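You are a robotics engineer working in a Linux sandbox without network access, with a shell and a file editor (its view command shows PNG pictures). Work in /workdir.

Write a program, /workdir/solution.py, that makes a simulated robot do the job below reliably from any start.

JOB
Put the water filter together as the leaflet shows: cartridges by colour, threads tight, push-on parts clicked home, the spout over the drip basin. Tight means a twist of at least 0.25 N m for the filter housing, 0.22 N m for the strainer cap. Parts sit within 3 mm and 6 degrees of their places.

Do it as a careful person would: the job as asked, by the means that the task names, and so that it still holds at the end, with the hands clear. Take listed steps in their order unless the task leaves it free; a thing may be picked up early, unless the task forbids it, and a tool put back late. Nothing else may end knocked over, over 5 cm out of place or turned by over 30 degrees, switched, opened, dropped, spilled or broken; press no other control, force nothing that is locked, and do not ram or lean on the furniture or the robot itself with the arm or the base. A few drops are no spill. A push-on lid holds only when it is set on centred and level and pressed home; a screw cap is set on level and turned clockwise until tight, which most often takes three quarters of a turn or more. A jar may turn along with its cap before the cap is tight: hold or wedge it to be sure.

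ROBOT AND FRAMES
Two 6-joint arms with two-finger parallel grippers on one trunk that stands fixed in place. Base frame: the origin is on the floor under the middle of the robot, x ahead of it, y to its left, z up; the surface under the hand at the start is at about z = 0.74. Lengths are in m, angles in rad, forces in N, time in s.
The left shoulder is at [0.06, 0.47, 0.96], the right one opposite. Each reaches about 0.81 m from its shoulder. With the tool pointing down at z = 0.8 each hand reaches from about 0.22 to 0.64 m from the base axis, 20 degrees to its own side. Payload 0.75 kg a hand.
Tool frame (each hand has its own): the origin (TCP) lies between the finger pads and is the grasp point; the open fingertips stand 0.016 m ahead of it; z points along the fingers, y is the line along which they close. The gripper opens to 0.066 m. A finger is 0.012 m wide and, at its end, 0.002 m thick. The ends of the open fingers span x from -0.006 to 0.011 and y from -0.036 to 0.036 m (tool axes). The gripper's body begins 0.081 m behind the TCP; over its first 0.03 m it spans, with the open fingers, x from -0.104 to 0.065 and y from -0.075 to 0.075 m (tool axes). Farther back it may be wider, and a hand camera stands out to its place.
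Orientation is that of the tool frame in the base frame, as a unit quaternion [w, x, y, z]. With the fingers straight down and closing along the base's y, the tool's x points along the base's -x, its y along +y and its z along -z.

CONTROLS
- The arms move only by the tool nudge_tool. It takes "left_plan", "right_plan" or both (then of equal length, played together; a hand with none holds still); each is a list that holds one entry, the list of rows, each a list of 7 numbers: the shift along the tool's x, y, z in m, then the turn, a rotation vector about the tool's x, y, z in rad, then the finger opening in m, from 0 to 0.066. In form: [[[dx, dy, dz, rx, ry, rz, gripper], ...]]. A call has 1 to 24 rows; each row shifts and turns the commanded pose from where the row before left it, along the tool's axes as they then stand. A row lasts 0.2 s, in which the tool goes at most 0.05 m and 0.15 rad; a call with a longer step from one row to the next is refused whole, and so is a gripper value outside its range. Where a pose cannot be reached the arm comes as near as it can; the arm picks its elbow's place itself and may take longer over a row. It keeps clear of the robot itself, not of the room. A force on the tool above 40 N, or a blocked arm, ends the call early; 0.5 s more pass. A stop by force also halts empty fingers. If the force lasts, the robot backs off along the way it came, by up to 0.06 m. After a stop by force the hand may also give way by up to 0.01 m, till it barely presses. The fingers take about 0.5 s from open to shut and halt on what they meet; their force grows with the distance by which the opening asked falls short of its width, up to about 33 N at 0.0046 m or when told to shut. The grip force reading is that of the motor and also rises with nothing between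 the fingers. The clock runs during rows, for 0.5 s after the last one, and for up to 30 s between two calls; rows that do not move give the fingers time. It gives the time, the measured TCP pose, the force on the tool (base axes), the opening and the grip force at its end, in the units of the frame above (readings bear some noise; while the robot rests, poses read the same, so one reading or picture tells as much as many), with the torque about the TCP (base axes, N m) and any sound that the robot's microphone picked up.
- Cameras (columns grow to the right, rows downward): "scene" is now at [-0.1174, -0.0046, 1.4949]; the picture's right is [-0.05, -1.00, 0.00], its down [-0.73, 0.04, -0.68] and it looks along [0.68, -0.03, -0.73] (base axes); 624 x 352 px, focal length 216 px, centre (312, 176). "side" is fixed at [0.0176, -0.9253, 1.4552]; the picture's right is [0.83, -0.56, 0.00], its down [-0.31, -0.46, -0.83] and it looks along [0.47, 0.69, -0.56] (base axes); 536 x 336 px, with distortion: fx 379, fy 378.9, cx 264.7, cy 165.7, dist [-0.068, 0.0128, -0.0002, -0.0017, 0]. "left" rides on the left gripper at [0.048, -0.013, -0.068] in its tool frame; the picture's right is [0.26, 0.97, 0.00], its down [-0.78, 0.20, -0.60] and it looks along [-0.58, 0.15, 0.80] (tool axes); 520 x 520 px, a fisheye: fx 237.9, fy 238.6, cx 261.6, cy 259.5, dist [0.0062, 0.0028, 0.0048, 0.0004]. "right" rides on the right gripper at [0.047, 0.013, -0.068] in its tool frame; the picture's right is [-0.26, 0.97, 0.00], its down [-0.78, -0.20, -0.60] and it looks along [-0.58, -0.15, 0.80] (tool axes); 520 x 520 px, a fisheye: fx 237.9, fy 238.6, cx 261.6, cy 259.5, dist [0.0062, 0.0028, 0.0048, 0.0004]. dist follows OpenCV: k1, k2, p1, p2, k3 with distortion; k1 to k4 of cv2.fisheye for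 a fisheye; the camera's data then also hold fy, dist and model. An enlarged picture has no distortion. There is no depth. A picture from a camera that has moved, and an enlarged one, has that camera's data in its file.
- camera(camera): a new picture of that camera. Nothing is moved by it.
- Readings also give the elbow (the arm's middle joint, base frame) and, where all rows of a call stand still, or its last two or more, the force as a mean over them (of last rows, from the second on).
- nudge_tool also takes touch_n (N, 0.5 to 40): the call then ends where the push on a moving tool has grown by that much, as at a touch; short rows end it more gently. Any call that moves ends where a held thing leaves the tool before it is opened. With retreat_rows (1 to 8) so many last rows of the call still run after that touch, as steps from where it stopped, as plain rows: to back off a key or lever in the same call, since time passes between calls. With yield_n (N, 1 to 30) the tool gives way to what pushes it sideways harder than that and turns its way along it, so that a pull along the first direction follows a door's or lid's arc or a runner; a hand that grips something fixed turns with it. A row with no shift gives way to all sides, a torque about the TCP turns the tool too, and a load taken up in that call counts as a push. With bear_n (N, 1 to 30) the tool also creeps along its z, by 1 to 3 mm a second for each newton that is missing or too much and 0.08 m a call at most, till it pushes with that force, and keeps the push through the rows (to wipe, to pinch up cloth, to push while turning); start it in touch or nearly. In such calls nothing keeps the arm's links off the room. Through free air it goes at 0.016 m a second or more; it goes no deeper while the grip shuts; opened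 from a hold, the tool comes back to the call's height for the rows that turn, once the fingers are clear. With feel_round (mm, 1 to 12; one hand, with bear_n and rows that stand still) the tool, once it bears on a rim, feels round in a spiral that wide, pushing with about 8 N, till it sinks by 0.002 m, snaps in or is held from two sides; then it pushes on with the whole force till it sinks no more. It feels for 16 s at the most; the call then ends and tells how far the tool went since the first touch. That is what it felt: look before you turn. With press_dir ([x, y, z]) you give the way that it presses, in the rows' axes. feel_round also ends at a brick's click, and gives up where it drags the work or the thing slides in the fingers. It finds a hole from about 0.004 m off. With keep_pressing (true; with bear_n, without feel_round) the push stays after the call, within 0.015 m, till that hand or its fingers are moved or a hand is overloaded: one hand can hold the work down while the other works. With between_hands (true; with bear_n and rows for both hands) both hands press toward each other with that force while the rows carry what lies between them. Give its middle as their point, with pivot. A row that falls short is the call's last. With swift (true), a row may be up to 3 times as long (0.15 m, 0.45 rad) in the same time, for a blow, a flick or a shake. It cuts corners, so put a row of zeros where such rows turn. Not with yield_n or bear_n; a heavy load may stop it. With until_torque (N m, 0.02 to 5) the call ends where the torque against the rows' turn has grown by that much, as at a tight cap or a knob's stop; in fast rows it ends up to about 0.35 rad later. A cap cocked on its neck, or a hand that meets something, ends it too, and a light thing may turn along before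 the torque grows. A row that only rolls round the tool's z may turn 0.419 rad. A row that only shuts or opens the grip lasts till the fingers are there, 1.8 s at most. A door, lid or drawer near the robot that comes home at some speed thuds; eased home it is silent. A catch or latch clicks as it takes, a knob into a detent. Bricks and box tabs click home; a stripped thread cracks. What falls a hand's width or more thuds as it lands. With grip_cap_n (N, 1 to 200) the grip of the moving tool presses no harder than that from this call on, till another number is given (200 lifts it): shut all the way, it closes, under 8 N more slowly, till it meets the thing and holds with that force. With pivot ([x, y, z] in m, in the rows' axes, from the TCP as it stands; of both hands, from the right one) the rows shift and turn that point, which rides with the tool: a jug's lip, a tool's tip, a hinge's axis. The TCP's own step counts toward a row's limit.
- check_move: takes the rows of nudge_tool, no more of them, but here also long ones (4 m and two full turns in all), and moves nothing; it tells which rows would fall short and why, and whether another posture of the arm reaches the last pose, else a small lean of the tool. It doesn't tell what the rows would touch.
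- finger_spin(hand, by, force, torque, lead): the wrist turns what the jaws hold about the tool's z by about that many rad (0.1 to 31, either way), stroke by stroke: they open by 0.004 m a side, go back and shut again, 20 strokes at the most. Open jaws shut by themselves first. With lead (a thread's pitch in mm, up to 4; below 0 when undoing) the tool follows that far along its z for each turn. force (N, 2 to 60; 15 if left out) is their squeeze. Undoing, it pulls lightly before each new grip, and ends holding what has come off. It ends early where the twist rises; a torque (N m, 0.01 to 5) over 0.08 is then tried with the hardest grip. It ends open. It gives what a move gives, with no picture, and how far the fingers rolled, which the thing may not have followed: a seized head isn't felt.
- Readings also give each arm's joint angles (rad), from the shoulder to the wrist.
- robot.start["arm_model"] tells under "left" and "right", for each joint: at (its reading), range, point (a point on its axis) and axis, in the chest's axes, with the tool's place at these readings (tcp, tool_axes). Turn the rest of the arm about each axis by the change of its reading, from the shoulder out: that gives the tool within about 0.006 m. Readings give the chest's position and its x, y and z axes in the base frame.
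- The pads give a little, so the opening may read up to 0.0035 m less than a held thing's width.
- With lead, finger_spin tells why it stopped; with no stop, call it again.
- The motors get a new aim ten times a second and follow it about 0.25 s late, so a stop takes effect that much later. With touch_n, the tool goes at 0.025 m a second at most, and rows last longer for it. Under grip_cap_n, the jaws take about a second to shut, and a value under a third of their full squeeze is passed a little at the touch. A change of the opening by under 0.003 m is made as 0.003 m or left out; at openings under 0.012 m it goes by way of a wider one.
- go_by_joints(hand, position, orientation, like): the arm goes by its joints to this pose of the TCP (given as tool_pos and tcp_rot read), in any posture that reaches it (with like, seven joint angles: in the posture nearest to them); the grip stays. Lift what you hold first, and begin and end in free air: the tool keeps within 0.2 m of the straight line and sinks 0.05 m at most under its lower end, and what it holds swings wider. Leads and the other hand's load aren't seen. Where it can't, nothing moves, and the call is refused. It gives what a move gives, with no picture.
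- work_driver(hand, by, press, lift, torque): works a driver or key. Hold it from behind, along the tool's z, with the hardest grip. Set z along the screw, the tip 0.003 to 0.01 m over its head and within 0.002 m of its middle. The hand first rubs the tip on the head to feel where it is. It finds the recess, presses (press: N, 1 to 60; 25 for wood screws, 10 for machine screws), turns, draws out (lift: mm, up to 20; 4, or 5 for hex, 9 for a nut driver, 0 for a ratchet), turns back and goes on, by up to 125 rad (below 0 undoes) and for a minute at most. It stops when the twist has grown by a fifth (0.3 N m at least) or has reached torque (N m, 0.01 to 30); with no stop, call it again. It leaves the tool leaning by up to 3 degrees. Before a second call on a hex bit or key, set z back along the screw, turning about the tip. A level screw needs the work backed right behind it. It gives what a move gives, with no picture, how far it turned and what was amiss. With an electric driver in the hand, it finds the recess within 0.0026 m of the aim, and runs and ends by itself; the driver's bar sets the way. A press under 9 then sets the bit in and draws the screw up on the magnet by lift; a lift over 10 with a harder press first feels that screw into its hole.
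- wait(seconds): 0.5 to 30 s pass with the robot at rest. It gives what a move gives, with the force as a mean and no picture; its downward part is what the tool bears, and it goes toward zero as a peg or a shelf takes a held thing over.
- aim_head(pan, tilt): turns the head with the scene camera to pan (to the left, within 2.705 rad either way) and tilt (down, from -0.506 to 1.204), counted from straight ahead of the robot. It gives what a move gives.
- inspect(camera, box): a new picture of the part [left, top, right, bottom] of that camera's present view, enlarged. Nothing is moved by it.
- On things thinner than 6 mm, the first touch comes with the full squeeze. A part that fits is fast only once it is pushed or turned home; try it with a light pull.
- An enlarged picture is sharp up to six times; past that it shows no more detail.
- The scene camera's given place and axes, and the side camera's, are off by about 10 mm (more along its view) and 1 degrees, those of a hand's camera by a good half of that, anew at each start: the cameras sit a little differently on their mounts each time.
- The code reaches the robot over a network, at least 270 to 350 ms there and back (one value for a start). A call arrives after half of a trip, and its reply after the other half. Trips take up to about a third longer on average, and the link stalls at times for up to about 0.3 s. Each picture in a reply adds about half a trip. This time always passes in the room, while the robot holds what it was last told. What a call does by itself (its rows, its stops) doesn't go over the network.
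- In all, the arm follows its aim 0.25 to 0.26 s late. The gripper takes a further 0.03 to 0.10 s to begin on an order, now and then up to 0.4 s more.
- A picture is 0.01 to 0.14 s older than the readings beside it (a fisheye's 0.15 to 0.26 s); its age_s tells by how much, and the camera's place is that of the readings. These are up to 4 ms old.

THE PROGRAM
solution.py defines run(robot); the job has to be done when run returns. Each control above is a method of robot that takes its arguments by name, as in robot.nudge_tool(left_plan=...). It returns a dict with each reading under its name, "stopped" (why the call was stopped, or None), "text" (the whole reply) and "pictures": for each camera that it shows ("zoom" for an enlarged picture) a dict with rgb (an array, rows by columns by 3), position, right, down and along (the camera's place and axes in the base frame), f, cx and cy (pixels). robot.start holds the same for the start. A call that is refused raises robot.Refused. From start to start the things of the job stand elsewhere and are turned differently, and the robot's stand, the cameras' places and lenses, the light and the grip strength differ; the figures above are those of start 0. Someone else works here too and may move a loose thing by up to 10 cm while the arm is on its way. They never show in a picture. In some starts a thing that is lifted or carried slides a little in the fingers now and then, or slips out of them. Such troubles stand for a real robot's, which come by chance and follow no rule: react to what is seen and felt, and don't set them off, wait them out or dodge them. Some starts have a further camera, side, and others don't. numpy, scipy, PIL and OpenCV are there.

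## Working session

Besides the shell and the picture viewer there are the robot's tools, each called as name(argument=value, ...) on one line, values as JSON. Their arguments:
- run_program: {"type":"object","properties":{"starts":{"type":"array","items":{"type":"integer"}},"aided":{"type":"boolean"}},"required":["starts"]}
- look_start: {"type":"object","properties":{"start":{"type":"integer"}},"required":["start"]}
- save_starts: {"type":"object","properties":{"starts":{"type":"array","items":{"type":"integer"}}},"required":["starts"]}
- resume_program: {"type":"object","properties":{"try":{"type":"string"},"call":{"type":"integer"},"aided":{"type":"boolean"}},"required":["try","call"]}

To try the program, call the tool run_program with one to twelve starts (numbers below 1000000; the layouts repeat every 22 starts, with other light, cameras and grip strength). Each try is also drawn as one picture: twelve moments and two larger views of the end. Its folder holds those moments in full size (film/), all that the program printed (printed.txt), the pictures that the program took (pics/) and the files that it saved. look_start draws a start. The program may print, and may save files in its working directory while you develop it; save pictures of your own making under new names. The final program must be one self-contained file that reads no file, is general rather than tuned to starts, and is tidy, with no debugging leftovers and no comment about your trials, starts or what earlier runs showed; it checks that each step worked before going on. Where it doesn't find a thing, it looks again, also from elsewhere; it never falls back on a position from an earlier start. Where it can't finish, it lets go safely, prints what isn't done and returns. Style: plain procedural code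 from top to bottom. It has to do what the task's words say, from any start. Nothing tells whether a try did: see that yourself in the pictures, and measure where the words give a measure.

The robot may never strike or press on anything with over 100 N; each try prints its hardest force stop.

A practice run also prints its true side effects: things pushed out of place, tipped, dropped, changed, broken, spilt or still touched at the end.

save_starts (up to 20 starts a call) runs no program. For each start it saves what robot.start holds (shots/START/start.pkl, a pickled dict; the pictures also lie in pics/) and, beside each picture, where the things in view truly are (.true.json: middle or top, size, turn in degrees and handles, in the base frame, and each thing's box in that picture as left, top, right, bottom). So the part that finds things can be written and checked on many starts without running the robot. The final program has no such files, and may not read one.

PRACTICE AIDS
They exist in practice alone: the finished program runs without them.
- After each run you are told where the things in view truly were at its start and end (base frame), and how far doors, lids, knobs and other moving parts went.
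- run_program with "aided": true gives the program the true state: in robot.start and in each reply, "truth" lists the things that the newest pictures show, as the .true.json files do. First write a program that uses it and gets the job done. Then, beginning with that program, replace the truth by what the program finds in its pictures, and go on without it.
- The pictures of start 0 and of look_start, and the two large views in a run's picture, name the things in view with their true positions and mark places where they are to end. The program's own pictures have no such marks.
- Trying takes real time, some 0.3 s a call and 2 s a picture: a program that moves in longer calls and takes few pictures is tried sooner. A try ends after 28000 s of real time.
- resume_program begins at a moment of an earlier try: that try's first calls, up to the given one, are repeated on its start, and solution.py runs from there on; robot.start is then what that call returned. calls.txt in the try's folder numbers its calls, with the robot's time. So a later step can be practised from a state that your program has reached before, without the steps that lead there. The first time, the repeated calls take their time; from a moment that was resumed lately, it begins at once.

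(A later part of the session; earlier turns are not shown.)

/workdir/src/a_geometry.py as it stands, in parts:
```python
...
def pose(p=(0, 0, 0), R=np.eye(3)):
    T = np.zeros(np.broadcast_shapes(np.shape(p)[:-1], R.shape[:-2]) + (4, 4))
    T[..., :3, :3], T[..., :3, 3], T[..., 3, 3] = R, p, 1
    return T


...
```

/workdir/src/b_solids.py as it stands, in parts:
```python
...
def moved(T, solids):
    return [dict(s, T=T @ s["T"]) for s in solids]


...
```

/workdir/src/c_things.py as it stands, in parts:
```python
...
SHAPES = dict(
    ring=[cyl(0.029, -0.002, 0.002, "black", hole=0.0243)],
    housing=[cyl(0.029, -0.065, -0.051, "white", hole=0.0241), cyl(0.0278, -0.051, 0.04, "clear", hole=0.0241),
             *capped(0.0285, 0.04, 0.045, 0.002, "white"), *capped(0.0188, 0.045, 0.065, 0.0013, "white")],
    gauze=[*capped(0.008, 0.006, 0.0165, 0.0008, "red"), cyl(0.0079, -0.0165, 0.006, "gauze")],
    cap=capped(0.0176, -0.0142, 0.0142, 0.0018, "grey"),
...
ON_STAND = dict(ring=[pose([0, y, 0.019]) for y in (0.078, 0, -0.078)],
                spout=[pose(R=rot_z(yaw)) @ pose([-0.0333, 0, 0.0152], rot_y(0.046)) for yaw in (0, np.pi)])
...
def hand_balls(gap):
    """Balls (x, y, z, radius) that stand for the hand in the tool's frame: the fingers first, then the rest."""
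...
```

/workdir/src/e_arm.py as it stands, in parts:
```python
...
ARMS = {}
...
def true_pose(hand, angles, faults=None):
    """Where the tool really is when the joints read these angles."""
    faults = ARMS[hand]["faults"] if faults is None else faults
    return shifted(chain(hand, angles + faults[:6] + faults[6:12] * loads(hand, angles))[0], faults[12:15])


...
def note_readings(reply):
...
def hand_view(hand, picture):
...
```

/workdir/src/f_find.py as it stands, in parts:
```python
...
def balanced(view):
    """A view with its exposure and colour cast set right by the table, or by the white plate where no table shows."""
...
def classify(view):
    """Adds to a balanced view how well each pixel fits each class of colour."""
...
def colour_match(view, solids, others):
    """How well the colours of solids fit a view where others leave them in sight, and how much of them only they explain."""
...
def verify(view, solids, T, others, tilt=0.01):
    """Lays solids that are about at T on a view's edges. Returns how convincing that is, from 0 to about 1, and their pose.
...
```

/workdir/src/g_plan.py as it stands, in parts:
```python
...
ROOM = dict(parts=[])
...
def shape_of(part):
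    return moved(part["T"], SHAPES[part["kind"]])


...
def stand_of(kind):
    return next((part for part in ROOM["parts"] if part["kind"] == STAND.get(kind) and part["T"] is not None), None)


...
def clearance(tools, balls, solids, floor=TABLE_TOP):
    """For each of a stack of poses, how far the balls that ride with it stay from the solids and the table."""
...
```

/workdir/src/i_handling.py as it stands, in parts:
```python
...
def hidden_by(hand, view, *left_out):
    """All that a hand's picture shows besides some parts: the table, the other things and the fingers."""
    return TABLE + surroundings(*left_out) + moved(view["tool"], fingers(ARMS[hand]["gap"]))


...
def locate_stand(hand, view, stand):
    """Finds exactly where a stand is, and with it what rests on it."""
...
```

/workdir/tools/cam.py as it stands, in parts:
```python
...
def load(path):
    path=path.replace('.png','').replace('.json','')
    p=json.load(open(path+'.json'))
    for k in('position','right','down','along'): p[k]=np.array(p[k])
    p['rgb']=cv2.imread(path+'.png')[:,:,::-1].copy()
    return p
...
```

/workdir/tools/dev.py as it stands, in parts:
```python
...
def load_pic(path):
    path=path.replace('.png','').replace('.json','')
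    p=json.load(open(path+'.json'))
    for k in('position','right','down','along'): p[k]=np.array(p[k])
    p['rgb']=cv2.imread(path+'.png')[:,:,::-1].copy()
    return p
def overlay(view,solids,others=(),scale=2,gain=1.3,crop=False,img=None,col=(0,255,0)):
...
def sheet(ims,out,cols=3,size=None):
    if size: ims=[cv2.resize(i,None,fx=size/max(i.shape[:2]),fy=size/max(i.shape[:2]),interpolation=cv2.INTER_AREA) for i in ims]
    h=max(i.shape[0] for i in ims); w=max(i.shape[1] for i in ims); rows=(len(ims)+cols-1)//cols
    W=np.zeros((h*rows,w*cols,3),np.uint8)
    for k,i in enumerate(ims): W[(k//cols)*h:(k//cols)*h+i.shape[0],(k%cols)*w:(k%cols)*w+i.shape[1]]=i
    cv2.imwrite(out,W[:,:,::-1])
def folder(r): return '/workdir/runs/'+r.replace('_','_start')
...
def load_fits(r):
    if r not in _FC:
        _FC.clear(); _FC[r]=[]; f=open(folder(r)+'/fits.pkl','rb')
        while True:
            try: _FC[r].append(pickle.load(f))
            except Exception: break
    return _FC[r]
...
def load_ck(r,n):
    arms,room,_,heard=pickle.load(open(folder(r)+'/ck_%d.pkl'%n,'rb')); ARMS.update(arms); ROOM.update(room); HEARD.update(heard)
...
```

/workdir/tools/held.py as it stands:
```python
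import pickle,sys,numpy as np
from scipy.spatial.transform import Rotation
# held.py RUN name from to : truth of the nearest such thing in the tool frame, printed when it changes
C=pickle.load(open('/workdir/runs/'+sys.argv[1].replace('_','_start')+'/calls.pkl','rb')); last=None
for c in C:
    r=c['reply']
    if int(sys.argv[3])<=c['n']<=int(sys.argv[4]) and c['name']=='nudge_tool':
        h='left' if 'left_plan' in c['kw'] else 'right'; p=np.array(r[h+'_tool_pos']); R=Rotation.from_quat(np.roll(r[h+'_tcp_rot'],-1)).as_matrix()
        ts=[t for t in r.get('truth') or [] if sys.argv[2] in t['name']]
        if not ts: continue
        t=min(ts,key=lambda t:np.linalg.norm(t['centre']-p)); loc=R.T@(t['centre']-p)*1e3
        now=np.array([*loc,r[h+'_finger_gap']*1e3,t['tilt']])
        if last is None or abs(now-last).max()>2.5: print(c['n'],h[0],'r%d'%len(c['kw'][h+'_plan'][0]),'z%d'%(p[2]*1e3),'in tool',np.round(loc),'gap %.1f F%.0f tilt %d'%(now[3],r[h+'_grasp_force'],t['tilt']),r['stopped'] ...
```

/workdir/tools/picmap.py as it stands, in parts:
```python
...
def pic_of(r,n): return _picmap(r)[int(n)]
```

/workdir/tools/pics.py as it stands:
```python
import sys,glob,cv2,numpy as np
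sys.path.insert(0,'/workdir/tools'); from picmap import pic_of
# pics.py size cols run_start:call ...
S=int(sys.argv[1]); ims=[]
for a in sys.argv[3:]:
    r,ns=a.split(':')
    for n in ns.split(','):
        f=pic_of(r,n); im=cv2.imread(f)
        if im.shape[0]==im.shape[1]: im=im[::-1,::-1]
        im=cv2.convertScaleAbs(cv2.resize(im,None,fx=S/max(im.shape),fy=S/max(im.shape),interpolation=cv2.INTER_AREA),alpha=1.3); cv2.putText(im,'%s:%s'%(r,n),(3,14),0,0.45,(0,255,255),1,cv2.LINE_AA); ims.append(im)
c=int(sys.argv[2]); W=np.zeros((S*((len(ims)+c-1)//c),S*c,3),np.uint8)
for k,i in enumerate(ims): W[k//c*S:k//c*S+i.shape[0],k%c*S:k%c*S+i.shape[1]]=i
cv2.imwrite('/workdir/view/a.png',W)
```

View /workdir/view/a.png

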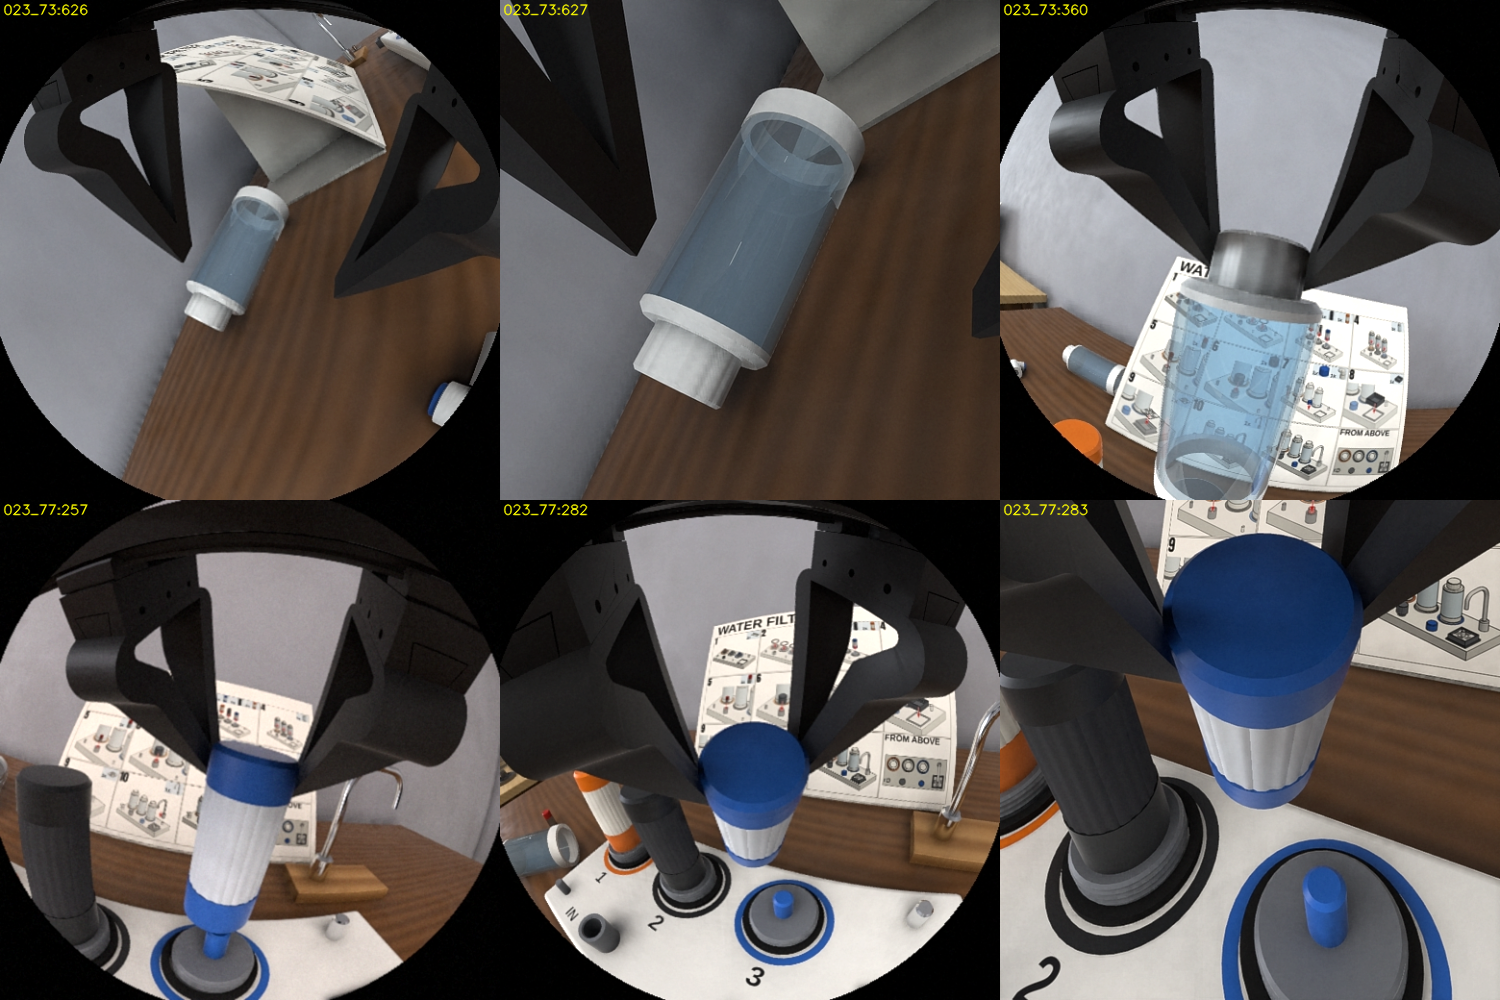

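```bash
cd /workdir; sed -n '/^def visible_edges/,$p' src/d_pictures.py
```

```text
def visible_edges(view, solids, others):
    """The edges of solids that a view should show, each with the colour step expected across it."""
    eye = view["T"][:3, 3]
    points, tangents, lengths, owner = outline(solids, eye)
    keep = np.flatnonzero(in_view(view, points))
    rays, distance = unit(points[keep] - eye), np.linalg.norm(points[keep] - eye, axis=1)
    across = np.cross(rays, tangents[keep])
    weight = np.clip(np.linalg.norm(across, axis=1) * lengths[keep] / distance * view["f"][0] / 4, 0, 1.5)
    across = unit(across)
    sides = [shade(solids + others, eye, unit(rays + k * across / view["f"][0])) for k in (-0.8, 0.8)]
    own = [(index == owner[keep]) & (abs(depth - distance) < 0.003 + 0.4 * np.array([s["half"][0] for s in solids])[owner[keep]])
           for _, depth, index in sides]
    covered = np.minimum(sides[0][1], sides[1][1]) < distance - 0.012
    step = np.log(sides[1][0]) - np.log(sides[0][0])
    mirrors = np.array([s["colour"] == "chrome" for s in solids + others] + [False])
    good = (own[0] | own[1]) & ~covered & ~(np.linalg.norm(step, axis=1) < 0.2) & ~(mirrors[sides[0][2]] & mirrors[sides[1][2]])
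    keep, across = keep[good], across[good]
    pixels = project(view, points[keep])
    tangent = unit(project(view, points[keep] + 1e-4 * tangents[keep]) - pixels)
    normal = tangent[:, ::-1] * [1, -1]
    normal *= np.sign(np.sum(normal * (project(view, points[keep] + 1e-4 * across) - pixels), 1))[:, None]
    return dict(id=keep, points=points[keep], pixels=pixels, normal=normal, step=step[good], weight=weight[good])


def edge_profiles(view, edges, reach):
    """How much the picture looks like each edge, at half-pixel steps along its normal."""
    offsets = np.arange(-2 * reach - 3, 2 * reach + 4) / 2
    pixels = edges["pixels"][:, None] + offsets[None, :, None] * edges["normal"][:, None]
    colours = sample(view["image"], pixels)
    usable = sample(view["usable"], pixels, cv2.INTER_NEAREST)
    slope = (colours[:, 4:] - colours[:, :-4]) / (colours.mean(1, keepdims=True) + 15)
    expected = np.nan_to_num(unit(edges["step"]))
    size = np.linalg.norm(slope, axis=2)
    along = np.maximum(np.einsum("nkc,nc->nk", slope, expected), 0)
    strength = np.where(np.isnan(edges["step"][:, :1]), 0.6 * size, along ** 3 / (size ** 2 + 1e-9))
    peak = np.zeros_like(strength)
    middle = strength[:, 1:-1]
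    peak[:, 1:-1] = (middle >= strength[:, 2:]) & (middle > strength[:, :-2])
    bend = np.minimum(strength[:, 2:] + strength[:, :-2] - 2 * middle, -1e-9)
    where = offsets[3:-3] + np.clip((strength[:, :-2] - strength[:, 2:]) / bend / 4, -0.25, 0.25)
    score = peak[:, 1:-1] * middle ** 2 / (middle ** 2 + 0.12 ** 2) * usable[:, 1:-5] * usable[:, 5:-1]
    best = np.argsort(-score, 1)[:, :5]
    return np.take_along_axis(where, best, 1), np.take_along_axis(score, best, 1)


def settle_edges(J, where, score, weight, u, prior_at, blurs):
    """Moves the parameters u till the edges lie on peaks of their profiles; returns u and the support."""
    for blur in blurs:
        pull = score * np.exp(-0.5 * ((where - (J @ u)[:, None]) / blur) ** 2)
        total = pull.sum(1) + 1e-9
        w = weight * total / (total + 0.25) / (2 * blur ** 2 + 2)
        u = np.linalg.solve(J.T @ (J * w[:, None]) + np.eye(len(u)), J.T @ (w * (pull * where).sum(1) / total) + prior_at)
    found = (score * np.exp(-0.5 * (where - (J @ u)[:, None]) ** 2)).max(1)
    return u, weight @ found - 0.5 * (u - prior_at) @ (u - prior_at), J.T @ (J * w[:, None])


def fit(views, solids, others, centre, freedom, reach=12, rounds=3):
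    """The small motion of solids about centre that lays their edges on those of the pictures.

    The rows of freedom are the motions allowed (shift, then turn), each one standard deviation long.
    Returns the motion, the share of the expected edges that was found, their number and the information gained.
    """
    freedom = np.asarray(freedom, float)
    total, share, count, information = np.zeros(len(freedom)), 0.0, 0.0, None
    draws = np.random.default_rng(0).normal(size=(24, len(freedom)))
    for stage in range(rounds):
        motion = twist(total @ freedom, centre)
        rows = []
        for view in views:
            edges = visible_edges(view, moved(motion, solids), others)
            if len(edges["id"]) > 3:
                back = apply(inv(motion), edges["points"])
                J = np.stack([np.sum((project(view, apply(twist((total + 0.01 * e) @ freedom, centre), back))
                                      - edges["pixels"]) * edges["normal"], 1) / 0.01 for e in np.eye(len(freedom))], 1)
                rows.append((J, *edge_profiles(view, edges, max(4, reach // 2 ** stage)), edges["weight"]))
        if not rows:
            return np.eye(4), 0.0, 0.0, None
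        J, where, score, weight = [np.concatenate(column) for column in zip(*rows)]
        wide = max(4, reach // 2 ** stage) / 2
        starts = [(0 * total, np.geomspace(wide, 0.8, 12)), (0 * total, np.geomspace(1.5, 0.8, 6))]
        if stage == 0:
            scale = min(1.0, wide / (np.sqrt(np.mean(np.sum(J * J, 1))) + 1e-9))
            starts += [(scale * d, np.geomspace(max(wide / 3, 1), 0.8, 8)) for d in draws]
        u, support, information = max((settle_edges(J, where, score, weight, u, -total, blurs) for u, blurs in starts),
                                      key=lambda result: result[1])
        total = total + u
        count = weight.sum()
        share = (support + 0.5 * total @ total) / count
    return twist(total @ freedom, centre), share, count, information


def free_motions(shift, angle):
    return np.diag([shift] * 3 + [angle] * 3)
```

```bash
cd /workdir; sed -n '30,80p' tools/dev.py; ls runs/023_start73/ck*; cat > /tmp/t.py <<'E'
exec(open('/workdir/tools/dev.py').read())
C=pickle.load(open(folder('023_73')+'/calls.pkl','rb'))
arms,room,n,_=pickle.load(open(folder('023_73')+'/ck_623.pkl','rb')); ARMS.update(arms); ROOM.update(room)
h=[p for p in ROOM['parts'] if p['kind']=='housing' and not p['on']][0]
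print(h['T'])
true=pose([0.772,0.290,0.769],h['T'][:3,:3])
c=[c for c in C if c['n']==624][0]; note_readings(c['reply']); a0=ARMS['left']['angles']
c=[c for c in C if c['n']==625][0]; note_readings(c['reply']); a1=ARMS['left']['angles']
T=true_pose('left',np.linspace(a0,a1,5))
for t in T: print(t[:3,3], clearance(t[None],hand_balls(0.066),moved(true,SHAPES['housing']),-1), clearance(t[None],hand_balls(0.066),shape_of(h),-1))
print(T[-1])
E
python3 /tmp/t.py
```

```text
    if r not in _FC:
        _FC.clear(); _FC[r]=[]; f=open(folder(r)+'/fits.pkl','rb')
        while True:
            try: _FC[r].append(pickle.load(f))
            except Exception: break
    return _FC[r]
def load_fit(r,k):
    F=dict(load_fits(r)[k]); F['views']=[dict(make_view(load_pic(pic_of(r,v['tag'].split('_')[0]))),**v) for v in F['views']]; return F
def load_ck(r,n):
    arms,room,_,heard=pickle.load(open(folder(r)+'/ck_%d.pkl'%n,'rb')); ARMS.update(arms); ROOM.update(room); HEARD.update(heard)
sys.path.insert(0,'/workdir/tools'); from picmap import pic_of
def survey_view(r,first):
    """the mosaic of a survey whose first tile is this call; needs ROOM['scene_error']"""
    return classify(mosaic([scene_view(load_pic(pic_of(r,first+k))) for k in range(6)]))
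runs/023_start73/ck_106.pkl
runs/023_start73/ck_165.pkl
runs/023_start73/ck_224.pkl
runs/023_start73/ck_259.pkl
runs/023_start73/ck_292.pkl
runs/023_start73/ck_324.pkl
runs/023_start73/ck_476.pkl
runs/023_start73/ck_51.pkl
runs/023_start73/ck_623.pkl
runs/023_start73/ck_627.pkl
[[ 0.0002 -0.9981 -0.061   0.7819]
 [-0.0035 -0.061   0.9981  0.2801]
 [-1.     -0.     -0.0035  0.7694]
 [ 0.      0.      0.      1.    ]]
[0.7127 0.3552 0.8444] [0.062] [0.0688]
[0.7216 0.356  0.8372] [0.0493] [0.0616]
[0.7283 0.3518 0.8298] [0.0366] [0.0493]
[0.7323 0.3427 0.8211] [0.0246] [0.0372]
[0.7327 0.3294 0.8105] [0.0181] [0.0285]
[[-0.0645  0.6393  0.7662  0.7327]
 [ 0.9979  0.0365  0.0535  0.3294]
 [ 0.0062  0.7681 -0.6403  0.8105]
 [ 0.      0.      0.      1.    ]]
```

```bash
cd /workdir; cat > tools/gripfits.py <<'E'
exec(open('/workdir/tools/dev.py').read())
import re
def kind_of(solids):
    for k,s in SHAPES.items():
        if len(s)==len(solids) and all(a['colour']==b['colour'] and np.allclose(a['half'],b['half']) for a,b in zip(s,solids)): return k
out={}
for r in sys.argv[2:]:
    F=load_fits(r); lines=[l for l in open(folder(r)+'/fitlog.txt') if sys.argv[1] in l]
    by={}
    for l in lines:
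        k=int(l.split()[1]); by.setdefault(F[k]['n'],[]).append(F[k])
    for n,fs in by.items(): out.setdefault(kind_of(fs[0]['solids']),[]).append('/'.join('%d'%(100*f['result'][1]) for f in fs))
for k,v in out.items(): print(k,' '.join(v[:40]))
E
python3 tools/gripfits.py see_grip 023_69 023_73 023_77; echo; python3 tools/gripfits.py see_base 023_69 023_73 | cut -c1-400; grep -n "call 11[34][0-9] " runs/023_start69/fitlog.txt | tail -22 | cut -c1-120; python3 tools/pics.py 500 3 023_69:1140,253,254
```

```text
ring 8/15 85/86 88/88 19/19 84/85 84/84 20/19 88/88 86/85 15/88 81/81 86/86 12/13 65/65 18/17 38/51 77/77 35/77 85/85 77/77 16/18 61/61 85/85 84/84 11/13 19/23 80/80 82/82 11/17 75/75 86/86
sediment 73/73 72/72 74/74 74/74 76/76
carbon 65/65 64/63 62/62 62/62 65/65 61/61 63/63 65/65 62/62 61/61 60/60
membrane 61/62 59/59 26/68 79/79 18/26 18/21 16/20 18/21
housing 58/58 58/58 55/55 56/56 59/59 57/58 50/50 49/50 58/59 54/58 52/52 38/49 46/46 46/46 55/55
gauze 43/46
cap 69/68 68/69
knob 69/68
elbow 38/60 67/73
basin 58/61 64/66
grid 64/64 65/65 57/74 72/72 71/71 66/77 75/75

None 75 73 74 76 70 65 69 71 72 70 69 68 67 67 69 72 74 78 72 75 73 74 74 74 75 74 77 66 78 62 76 78 82 68 74 72 70 73 74 72
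424:fit 423 call 1140 spot/verify: 1 solids share 0.84 n 63 move [-0.7 -2.6  0.3] [-0.   0.1 -0.5]
425:fit 424 call 1140 spot/verify: 1 solids share 0.48 n 70 move [-0.9 -1.2  0.3] [-0.  -0.  -0.5]
426:fit 425 call 1140 spot/verify: 1 solids share 0.58 n 56 move [-2.1  1.4 -0.6] [-0.   0.1 -1.7]
427:fit 426 call 1140 spot/verify: 1 solids share 0.35 n 87 move [ 1.1 -1.5 -0.7] [ 0.1  0.1 -1.8]
428:fit 427 call 1140 spot/verify: 1 solids share 0.35 n 89 move [-3.  -0.9 -0.8] [0.  0.1 8.1]
429:fit 428 call 1140 spot/verify: 1 solids share 0.45 n 73 move [ 6.  -4.2 -0.7] [ -0.1   0.1 -11.7]
430:fit 429 call 1140 spot/verify: 1 solids share 0.55 n 56 move [-5.4  1.7 -0.6] [ -0.    0.  -11.4]
431:fit 430 call 1140 spot/verify: 1 solids share 0.37 n 78 move [-6.8  2.4 -0.8] [-0.  0. 18.]
432:fit 431 call 1140 spot/verify: 1 solids share 0.54 n 51 move [-0.9  1.6 -0.6] [-0.1  0.1  8.3]
433:fit 432 call 1140 spot/verify: 1 solids share 0.08 n 81 move [ 3.7 -3.6 -0. ] [ 0.  -0.  -4.9]
434:fit 433 call 1140 find_part/verify: 11 solids share 0.23 n 61 move [ 4.6 -2.6  1.7] [-0.4 -0.   6.8]
435:fit 434 call 1140 find_part/verify: 11 solids share 0.53 n 109 move [-0.2  0.1 -0.2] [-1.1  0.6  0.8]
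436:fit 435 call 1140 find_part/verify: 11 solids share 0.54 n 109 move [-0.7  0.2  0.1] [-0.8  1.4  1.1]
437:fit 436 call 1140 spot/verify: 11 solids share 0.40 n 53 move [ 5.  -0.  -0.8] [-0.   0.7 -8.5]
438:fit 437 call 1140 spot/verify: 11 solids share 0.22 n 48 move [-0.6  1.3  0.2] [-0.4  0.1  0.1]
439:fit 438 call 1140 spot/verify: 11 solids share 0.23 n 77 move [ 6.6  0.4 -0.5] [-0.1  0.4 -1. ]
440:fit 439 call 1140 spot/verify: 11 solids share 0.45 n 50 move [-4.8  0.5  0.6] [ 0.   0.6 -2.2]
441:fit 440 call 1140 spot/verify: 11 solids share 0.20 n 51 move [-0.9  1.4  0.6] [ 0.4 -0.3 -0.6]
442:fit 441 call 1140 spot/verify: 11 solids share 0.23 n 17 move [-1.2  0.  -0.5] [ 0. -0.  1.]
443:fit 442 call 1140 spot/verify: 11 solids share 0.20 n 28 move [-1.5  2.2  0.4] [-0.   0.1  1.2]
444:fit 443 call 1140 spot/verify: 11 solids share 0.22 n 26 move [ 3.3 -1.4 -0.7] [-0.1 -0.  -2.4]
445:fit 444 call 1141 locate/fit_part: 11 solids share 0.41 n 91 move [-1.  -0.6 -0. ] [ 0.   0.1 -0. ]
```

```bash
cd /workdir; cat tools/showfit.py; python3 tools/showfit.py 500 3 023_69:436 023_69:445 023_69:444; k=$(grep "call 254 .*see_grip" runs/023_start69/fitlog.txt | tail -1 | cut -d' ' -f2); echo $k; cp view/a.png view/b.png; python3 tools/showfit.py 500 3 023_69:${k}c 023_69:$((k+1))c; python3 - <<'E'
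import cv2,numpy as np
a,b=cv2.imread('/workdir/view/b.png'),cv2.imread('/workdir/view/a.png'); print(a.shape,b.shape)
cv2.imwrite('/workdir/view/a.png',np.vstack([a[:500],b[:500]]))
E
```

```text
exec(open('/workdir/tools/dev.py').read())
# showfit.py size cols run_start:k[:viewindex][c] ...   (c = crop)
ims=[]
for a in sys.argv[3:]:
    crop=a.endswith('c'); a=a.rstrip('c').split(':')
    F=load_fit(a[0],int(a[1])); v=F['views'][int(a[2]) if len(a)>2 else -1]
    S=int(sys.argv[1]); sol=moved(F['result'][0],F['solids']); sc=S/520
    if crop:
        e=visible_edges(v,sol,F['others'])['pixels']
        if len(e): sc=min(4,S/(np.ptp(e,axis=0).max()+30))
    im=overlay(v,sol,F['others'],scale=sc,crop=crop)[::-1,::-1].copy()
    cv2.putText(im,'%s:%s %.2f'%(a[0],a[1],F['result'][1]),(3,14),0,0.45,(255,255,0),1,cv2.LINE_AA); ims.append(im)
sheet(ims,'/workdir/view/a.png',int(sys.argv[2]))
88
(500, 1500, 3) (500, 1446, 3)Traceback (most recent call last):
  File "/workdir/tools/showfit.py", line 6, in <module>
    F=load_fit(a[0],int(a[1])); v=F['views'][int(a[2]) if len(a)>2 else -1]
  File "<string>", line 37, in load_fit
IndexError: list index out of range
Traceback (most recent call last):
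  File "<stdin>", line 3, in <module>
ValueError: all the input array dimensions except for the concatenation axis must match exactly, but along dimension 1, the array at index 0 has size 1500 and the array at index 1 has size 1446
```

```bash
cd /workdir; ls -la runs/023_start69/*.pkl | head -30 | awk '{print $5,$9}' | tr '\n' ' '; python3 - <<'E'
exec(open('/workdir/tools/dev.py').read())
print(len(load_fits('023_69')))
load_ck('023_69',1137)
C=pickle.load(open(folder('023_69')+'/calls.pkl','rb'))
note_readings([c for c in C if c['n']==1139][0]['reply'])
v=classify(balanced(hand_view('right',load_pic(pic_of('023_69',1140)))))
sp=[p for p in ROOM['parts'] if p['kind']=='spout'][0]; st=stand_of('spout')
print(sp['T'],st['T'])
others=hidden_by('right',v,sp,st)
ims=[overlay(v,shape_of(sp)+shape_of(st),others,scale=1.5)[::-1,::-1]]
locate_stand('right',v,st)
print(sp['T'],st['T'])
others=hidden_by('right',v,sp)
for T in [sp['T']]+[st['T']@T for T in ON_STAND['spout']]:
    s,T=verify(v,SHAPES['spout'],T,others); print(s,T[:3,3],colour_match(v,moved(T,SHAPES['spout']),others))
    if s>0.01: Tb=T
ims.append(overlay(v,moved(Tb,SHAPES['spout']),others,scale=1.5)[::-1,::-1])
sheet(ims,'/workdir/view/a.png',2)
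E
```

```text
5079186 runs/023_start69/calls.pkl 7272614 runs/023_start69/ck_1011.pkl 7272962 runs/023_start69/ck_1047.pkl 7269217 runs/023_start69/ck_109.pkl 7273303 runs/023_start69/ck_1137.pkl 7273799 runs/023_start69/ck_1141.pkl 7269217 runs/023_start69/ck_149.pkl 7269217 runs/023_start69/ck_205.pkl 7269558 runs/023_start69/ck_241.pkl 7269900 runs/023_start69/ck_371.pkl 7270241 runs/023_start69/ck_404.pkl 7267147 runs/023_start69/ck_51.pkl 7270964 runs/023_start69/ck_513.pkl 7271119 runs/023_start69/ck_635.pkl 7271277 runs/023_start69/ck_749.pkl 7271618 runs/023_start69/ck_783.pkl 7271966 runs/023_start69/ck_893.pkl 7272290 runs/023_start69/ck_938.pkl 13652688 runs/023_start69/fits.pkl 445
[[ 0.1204  0.9927 -0.0002  0.6788]
 [-0.9916  0.1202 -0.0474 -0.2922]
 [-0.047   0.0059  0.9989  0.7537]
 [ 0.      0.      0.      1.    ]] [[-0.155  -0.9879  0.0059  0.6834]
 [ 0.9879 -0.1551 -0.0094 -0.3249]
 [ 0.0102  0.0044  0.9999  0.7387]
 [ 0.      0.      0.      1.    ]]
[[ 0.1112  0.9938  0.0003  0.6785]
 [-0.9927  0.1111 -0.0473 -0.2917]
 [-0.047   0.005   0.9989  0.754 ]
 [ 0.      0.      0.      1.    ]] [[-0.146  -0.9893  0.0068  0.6827]
 [ 0.9892 -0.146  -0.0094 -0.3245]
 [ 0.0103  0.0053  0.9999  0.739 ]
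 [ 0.      0.      0.      1.    ]]
0.13413095913758602 [ 0.6778 -0.2915  0.754 ] (np.float64(0.6250395461681275), np.float64(0.05043481621742315))
0.00011701387942505791 [ 0.6923 -0.3601  0.7556] (np.float64(0.514913290539988), np.float64(0.00033121265586920487))
0.21941826253231192 [ 0.6777 -0.2916  0.7544] (np.float64(0.6935929621721912), np.float64(0.07206388784731854))
```

View /workdir/view/a.png

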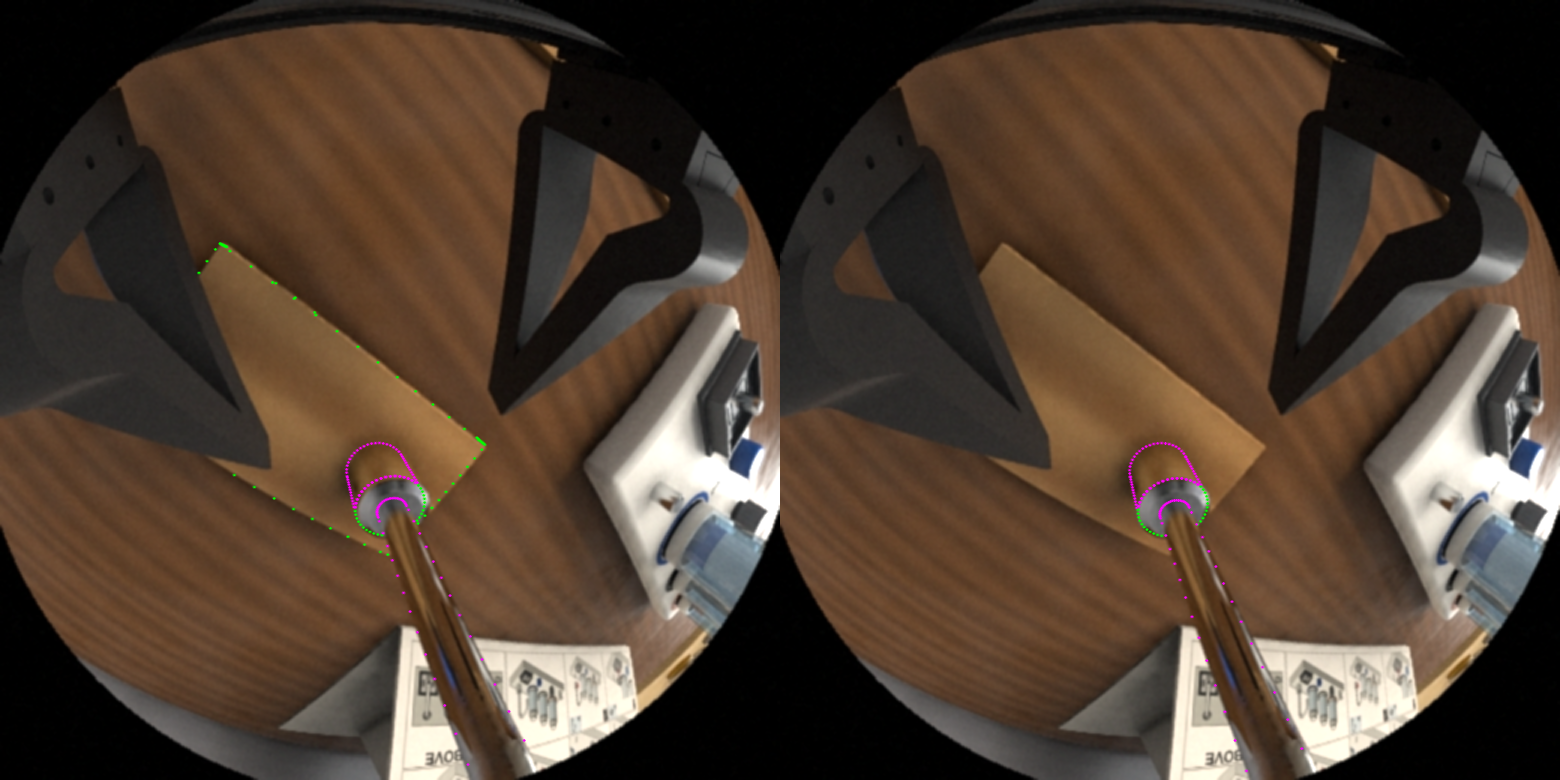

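```bash
cd /workdir; grep "call 25[0-9] \|call 27[0-9] " runs/023_start69/fitlog.txt | cut -c1-120;  python3 tools/held.py 023_69 carbon 245 270; python3 tools/showfit.py 750 2 023_69:88 023_69:89; sed -n 5,12p runs/023_start69/lowerlog.txt | cut -c1-420
```

```text
fit 87 call 254 g/see_grip: 4 solids share 0.65 n 349 move [ 1.7 -0.9  1.7] [-0.4 -1.  -0.4]
fit 88 call 254 g/see_grip: 4 solids share 0.65 n 347 move [ 1.7 -0.9  1.7] [-0.4 -1.1 -0.6]
fit 89 call 254 g/see_base: 17 solids share 0.72 n 1395 move [-0.2 -0.1  0.9] [-0.  -0.3  0. ]
fit 90 call 257 g/see_grip: 4 solids share 0.64 n 350 move [-0.1 -0.1  0.1] [-0.  -0.1 -0.1]
fit 91 call 257 g/see_grip: 4 solids share 0.64 n 350 move [-0.1 -0.1  0.1] [-0.  -0.2  0. ]
fit 92 call 257 g/see_base: 17 solids share 0.75 n 1342 move [-1.  -0.1  0.7] [ 0.  -0.4  0. ]
fit 93 call 271 g/see_grip: 4 solids share 0.63 n 357 move [-0.1  0.1 -0. ] [ 0.  -0.1 -0.1]
fit 94 call 271 g/see_grip: 4 solids share 0.62 n 356 move [-0.1  0.1 -0. ] [ 0.  -0.2 -0.1]
fit 95 call 271 g/see_base: 17 solids share 0.74 n 1363 move [-0.5  0.3  1. ] [ 0.  -0.3 -0. ]
245 l r3 z847 in tool [19.  3. 62.] gap 54.1 F0 tilt 0 
246 l r6 z818 in tool [19.  1. 29.] gap 54.1 F0 tilt 0 
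248 l r2 z818 in tool [19.  3. 27.] gap 33.7 F32 tilt 1 
236 sediment left 22/-4 c6 1.1 (1.2 5.3 33.9) (0.9 4.4 32.9) (0.9 4.4 32.9) (0.1 2.2 30.6) (0.1 2.2 30.6) (-0.6 1.1 30.0) (-0.6 1.1 30.0) (-0.2 -0.3 29.2) (-0.2 -0.3 29.2) (0.7 -0.4 29.1) (0.7 -0.4 29.1) (1.5 -0.2 28.2) (1.5 -0.2 28.2) (0.5 -0.3 25.2) (0.5 -0.3 25.2) (-0.2 -0.7 22.4) (-0.2 -0.7 22.4) (-0.5 -0.4 20.6) (-0.5 -0.4 20.6) (0.8 -0.5 19.5) (0.8 -0.5 19.5) (0.5 -0.2 16.1) (0.5 -0.2 16.1) (0.5 -0.2 14.9) (0.5
267 carbon left 29/0 c6 23.3 (2.8 5.4 39.2) (1.4 3.4 34.0) (1.4 3.4 34.0) (1.8 1.5 34.0) (1.8 1.5 34.0) (2.5 1.0 34.5) (2.5 1.0 34.5) (2.3 -0.1 31.9) (2.3 -0.1 31.9) (1.3 -0.0 27.4) (1.3 -0.0 27.4) (0.4 -0.4 24.7) (0.4 -0.4 24.7) (-0.9 -0.4 21.6) (-0.9 -0.4 21.6) (-0.0 -0.5 22.4) (-0.0 -0.5 22.4) (0.1 -0.6 22.6) (0.1 -0.6 22.6) (2.0 -0.8 23.3) (2.0 -0.8 23.3) (2.0 -0.8 23.3)
286 carbon left 29/1 c4 19.5 (2.8 3.9 36.4) (2.1 2.7 34.5) (2.1 2.7 34.5) (2.1 1.6 32.5) (2.1 1.6 32.5) (2.9 1.5 32.9) (2.9 1.5 32.9) (3.2 -0.5 32.8) (3.2 -0.5 32.8) (3.6 -0.7 32.5) (3.6 -0.7 32.5) (3.7 -1.0 30.1) (3.7 -1.0 30.1) (3.2 -1.3 27.8) (3.2 -1.3 27.8) (3.1 -1.2 26.7) (3.1 -1.2 26.7) (2.7 -1.3 25.3) (2.7 -1.3 25.3) (3.5 -1.4 25.8) (3.5 -1.4 25.8) (2.1 -1.5 21.9) (2.1 -1.5 21.9) (2.2 -1.5 20.1) (2.2 -1.5 20.1
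305 carbon left 29/0 c4 19.7 (1.7 5.7 39.5) (2.0 4.4 39.2) (2.0 4.4 39.2) (0.5 2.7 35.2) (0.5 2.7 35.2) (1.9 1.1 35.2) (1.9 1.1 35.2) (1.0 -0.4 34.0) (1.0 -0.4 34.0) (1.6 -0.5 33.6) (1.6 -0.5 33.6) (0.6 -0.7 28.3) (0.6 -0.7 28.3) (1.1 -0.7 28.8) (1.1 -0.7 28.8) (0.5 -0.7 26.5) (0.5 -0.7 26.5) (0.9 -0.9 26.5) (0.9 -0.9 26.5) (0.2 -0.9 23.7) (0.2 -0.9 23.7) (-0.5 -0.8 20.4) (-0.5 -0.8 20.4) (0.1 -0.9 20.0) (0.1 -0.9 20
324 carbon left 29/1 c7 19.3 (1.1 4.6 33.1) (1.6 4.5 33.6) (1.6 4.5 33.6) (2.5 2.3 34.0) (2.5 2.3 34.0) (0.7 0.2 28.1) (0.7 0.2 28.1) (1.4 -0.1 28.0) (1.4 -0.1 28.0) (0.7 0.0 25.2) (0.7 0.0 25.2) (1.2 -0.0 25.5) (1.2 -0.0 25.5) (2.1 -0.6 25.8) (2.1 -0.6 25.8) (1.8 -0.3 24.2) (1.8 -0.3 24.2) (0.3 -0.3 19.3) (0.3 -0.3 19.3) (0.6 -0.3 18.4) (0.6 -0.3 18.4) (0.9 -0.3 18.6) (0.9 -0.3 18.6) (2.0 -0.4 19.3) (2.0 -0.4 19.3) 
341 carbon left 29/0 c4 20.0 (2.1 5.3 39.7) (1.6 4.5 36.5) (1.6 4.5 36.5) (1.7 2.3 35.9) (1.7 2.3 35.9) (2.1 1.6 35.1) (2.1 1.6 35.1) (2.0 1.5 32.8) (2.0 1.5 32.8) (1.8 -0.6 31.4) (1.8 -0.6 31.4) (2.4 -1.1 31.0) (2.4 -1.1 31.0) (2.6 -1.3 29.4) (2.6 -1.3 29.4) (0.8 -1.2 25.1) (0.8 -1.2 25.1) (1.4 -1.4 24.7) (1.4 -1.4 24.7) (0.6 -0.5 19.6) (0.6 -0.5 19.6) (0.5 -0.5 19.6) (0.5 -0.5 19.6) (0.7 -0.6 19.8) (0.7 -0.6 19.8) 
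364 carbon left 29/0 c4 5.5 (3.3 4.0 43.5) (2.2 4.1 40.0) (2.2 4.1 40.0) (2.7 2.1 40.0) (2.7 2.1 40.0) (3.8 1.9 40.5) (3.8 1.9 40.5) (2.8 0.0 36.1) (2.8 0.0 36.1) (3.0 0.0 35.4) (3.0 0.0 35.4) (3.5 -0.3 35.6) (3.5 -0.3 35.6) (3.4 -0.7 31.5) (3.4 -0.7 31.5) (1.5 -0.8 27.5) (1.5 -0.8 27.5) (1.2 -0.8 27.1) (1.2 -0.8 27.1) (2.4 -0.7 25.9) (2.4 -0.7 25.9) (2.5 -1.0 24.3) (2.5 -1.0 24.3) (2.4 -1.0 23.9) (2.4 -1.0 23.9) (1.
399 membrane left 52/26 c3 1.2 (2.0 5.8 34.9) (1.7 5.3 34.2) (1.7 5.3 34.2) (0.4 4.2 28.8) (0.4 4.2 28.8) (-0.2 3.6 26.2) (-0.2 3.6 26.2) (0.2 1.8 26.1) (0.2 1.8 26.1) (0.1 0.4 25.3) (0.1 0.4 25.3) (0.5 0.4 25.5) (0.5 0.4 25.5) (-0.4 0.1 19.8) (-0.4 0.1 19.8) (0.6 -0.1 20.0) (0.6 -0.1 20.0) (-0.1 0.3 16.5) (-0.1 0.3 16.5) (-0.0 0.2 16.3) (-0.0 0.2 16.3) (0.8 -0.2 15.1) (0.8 -0.2 15.1) (1.4 -0.2 14.3) (1.4 -0.2 14.3) 
```

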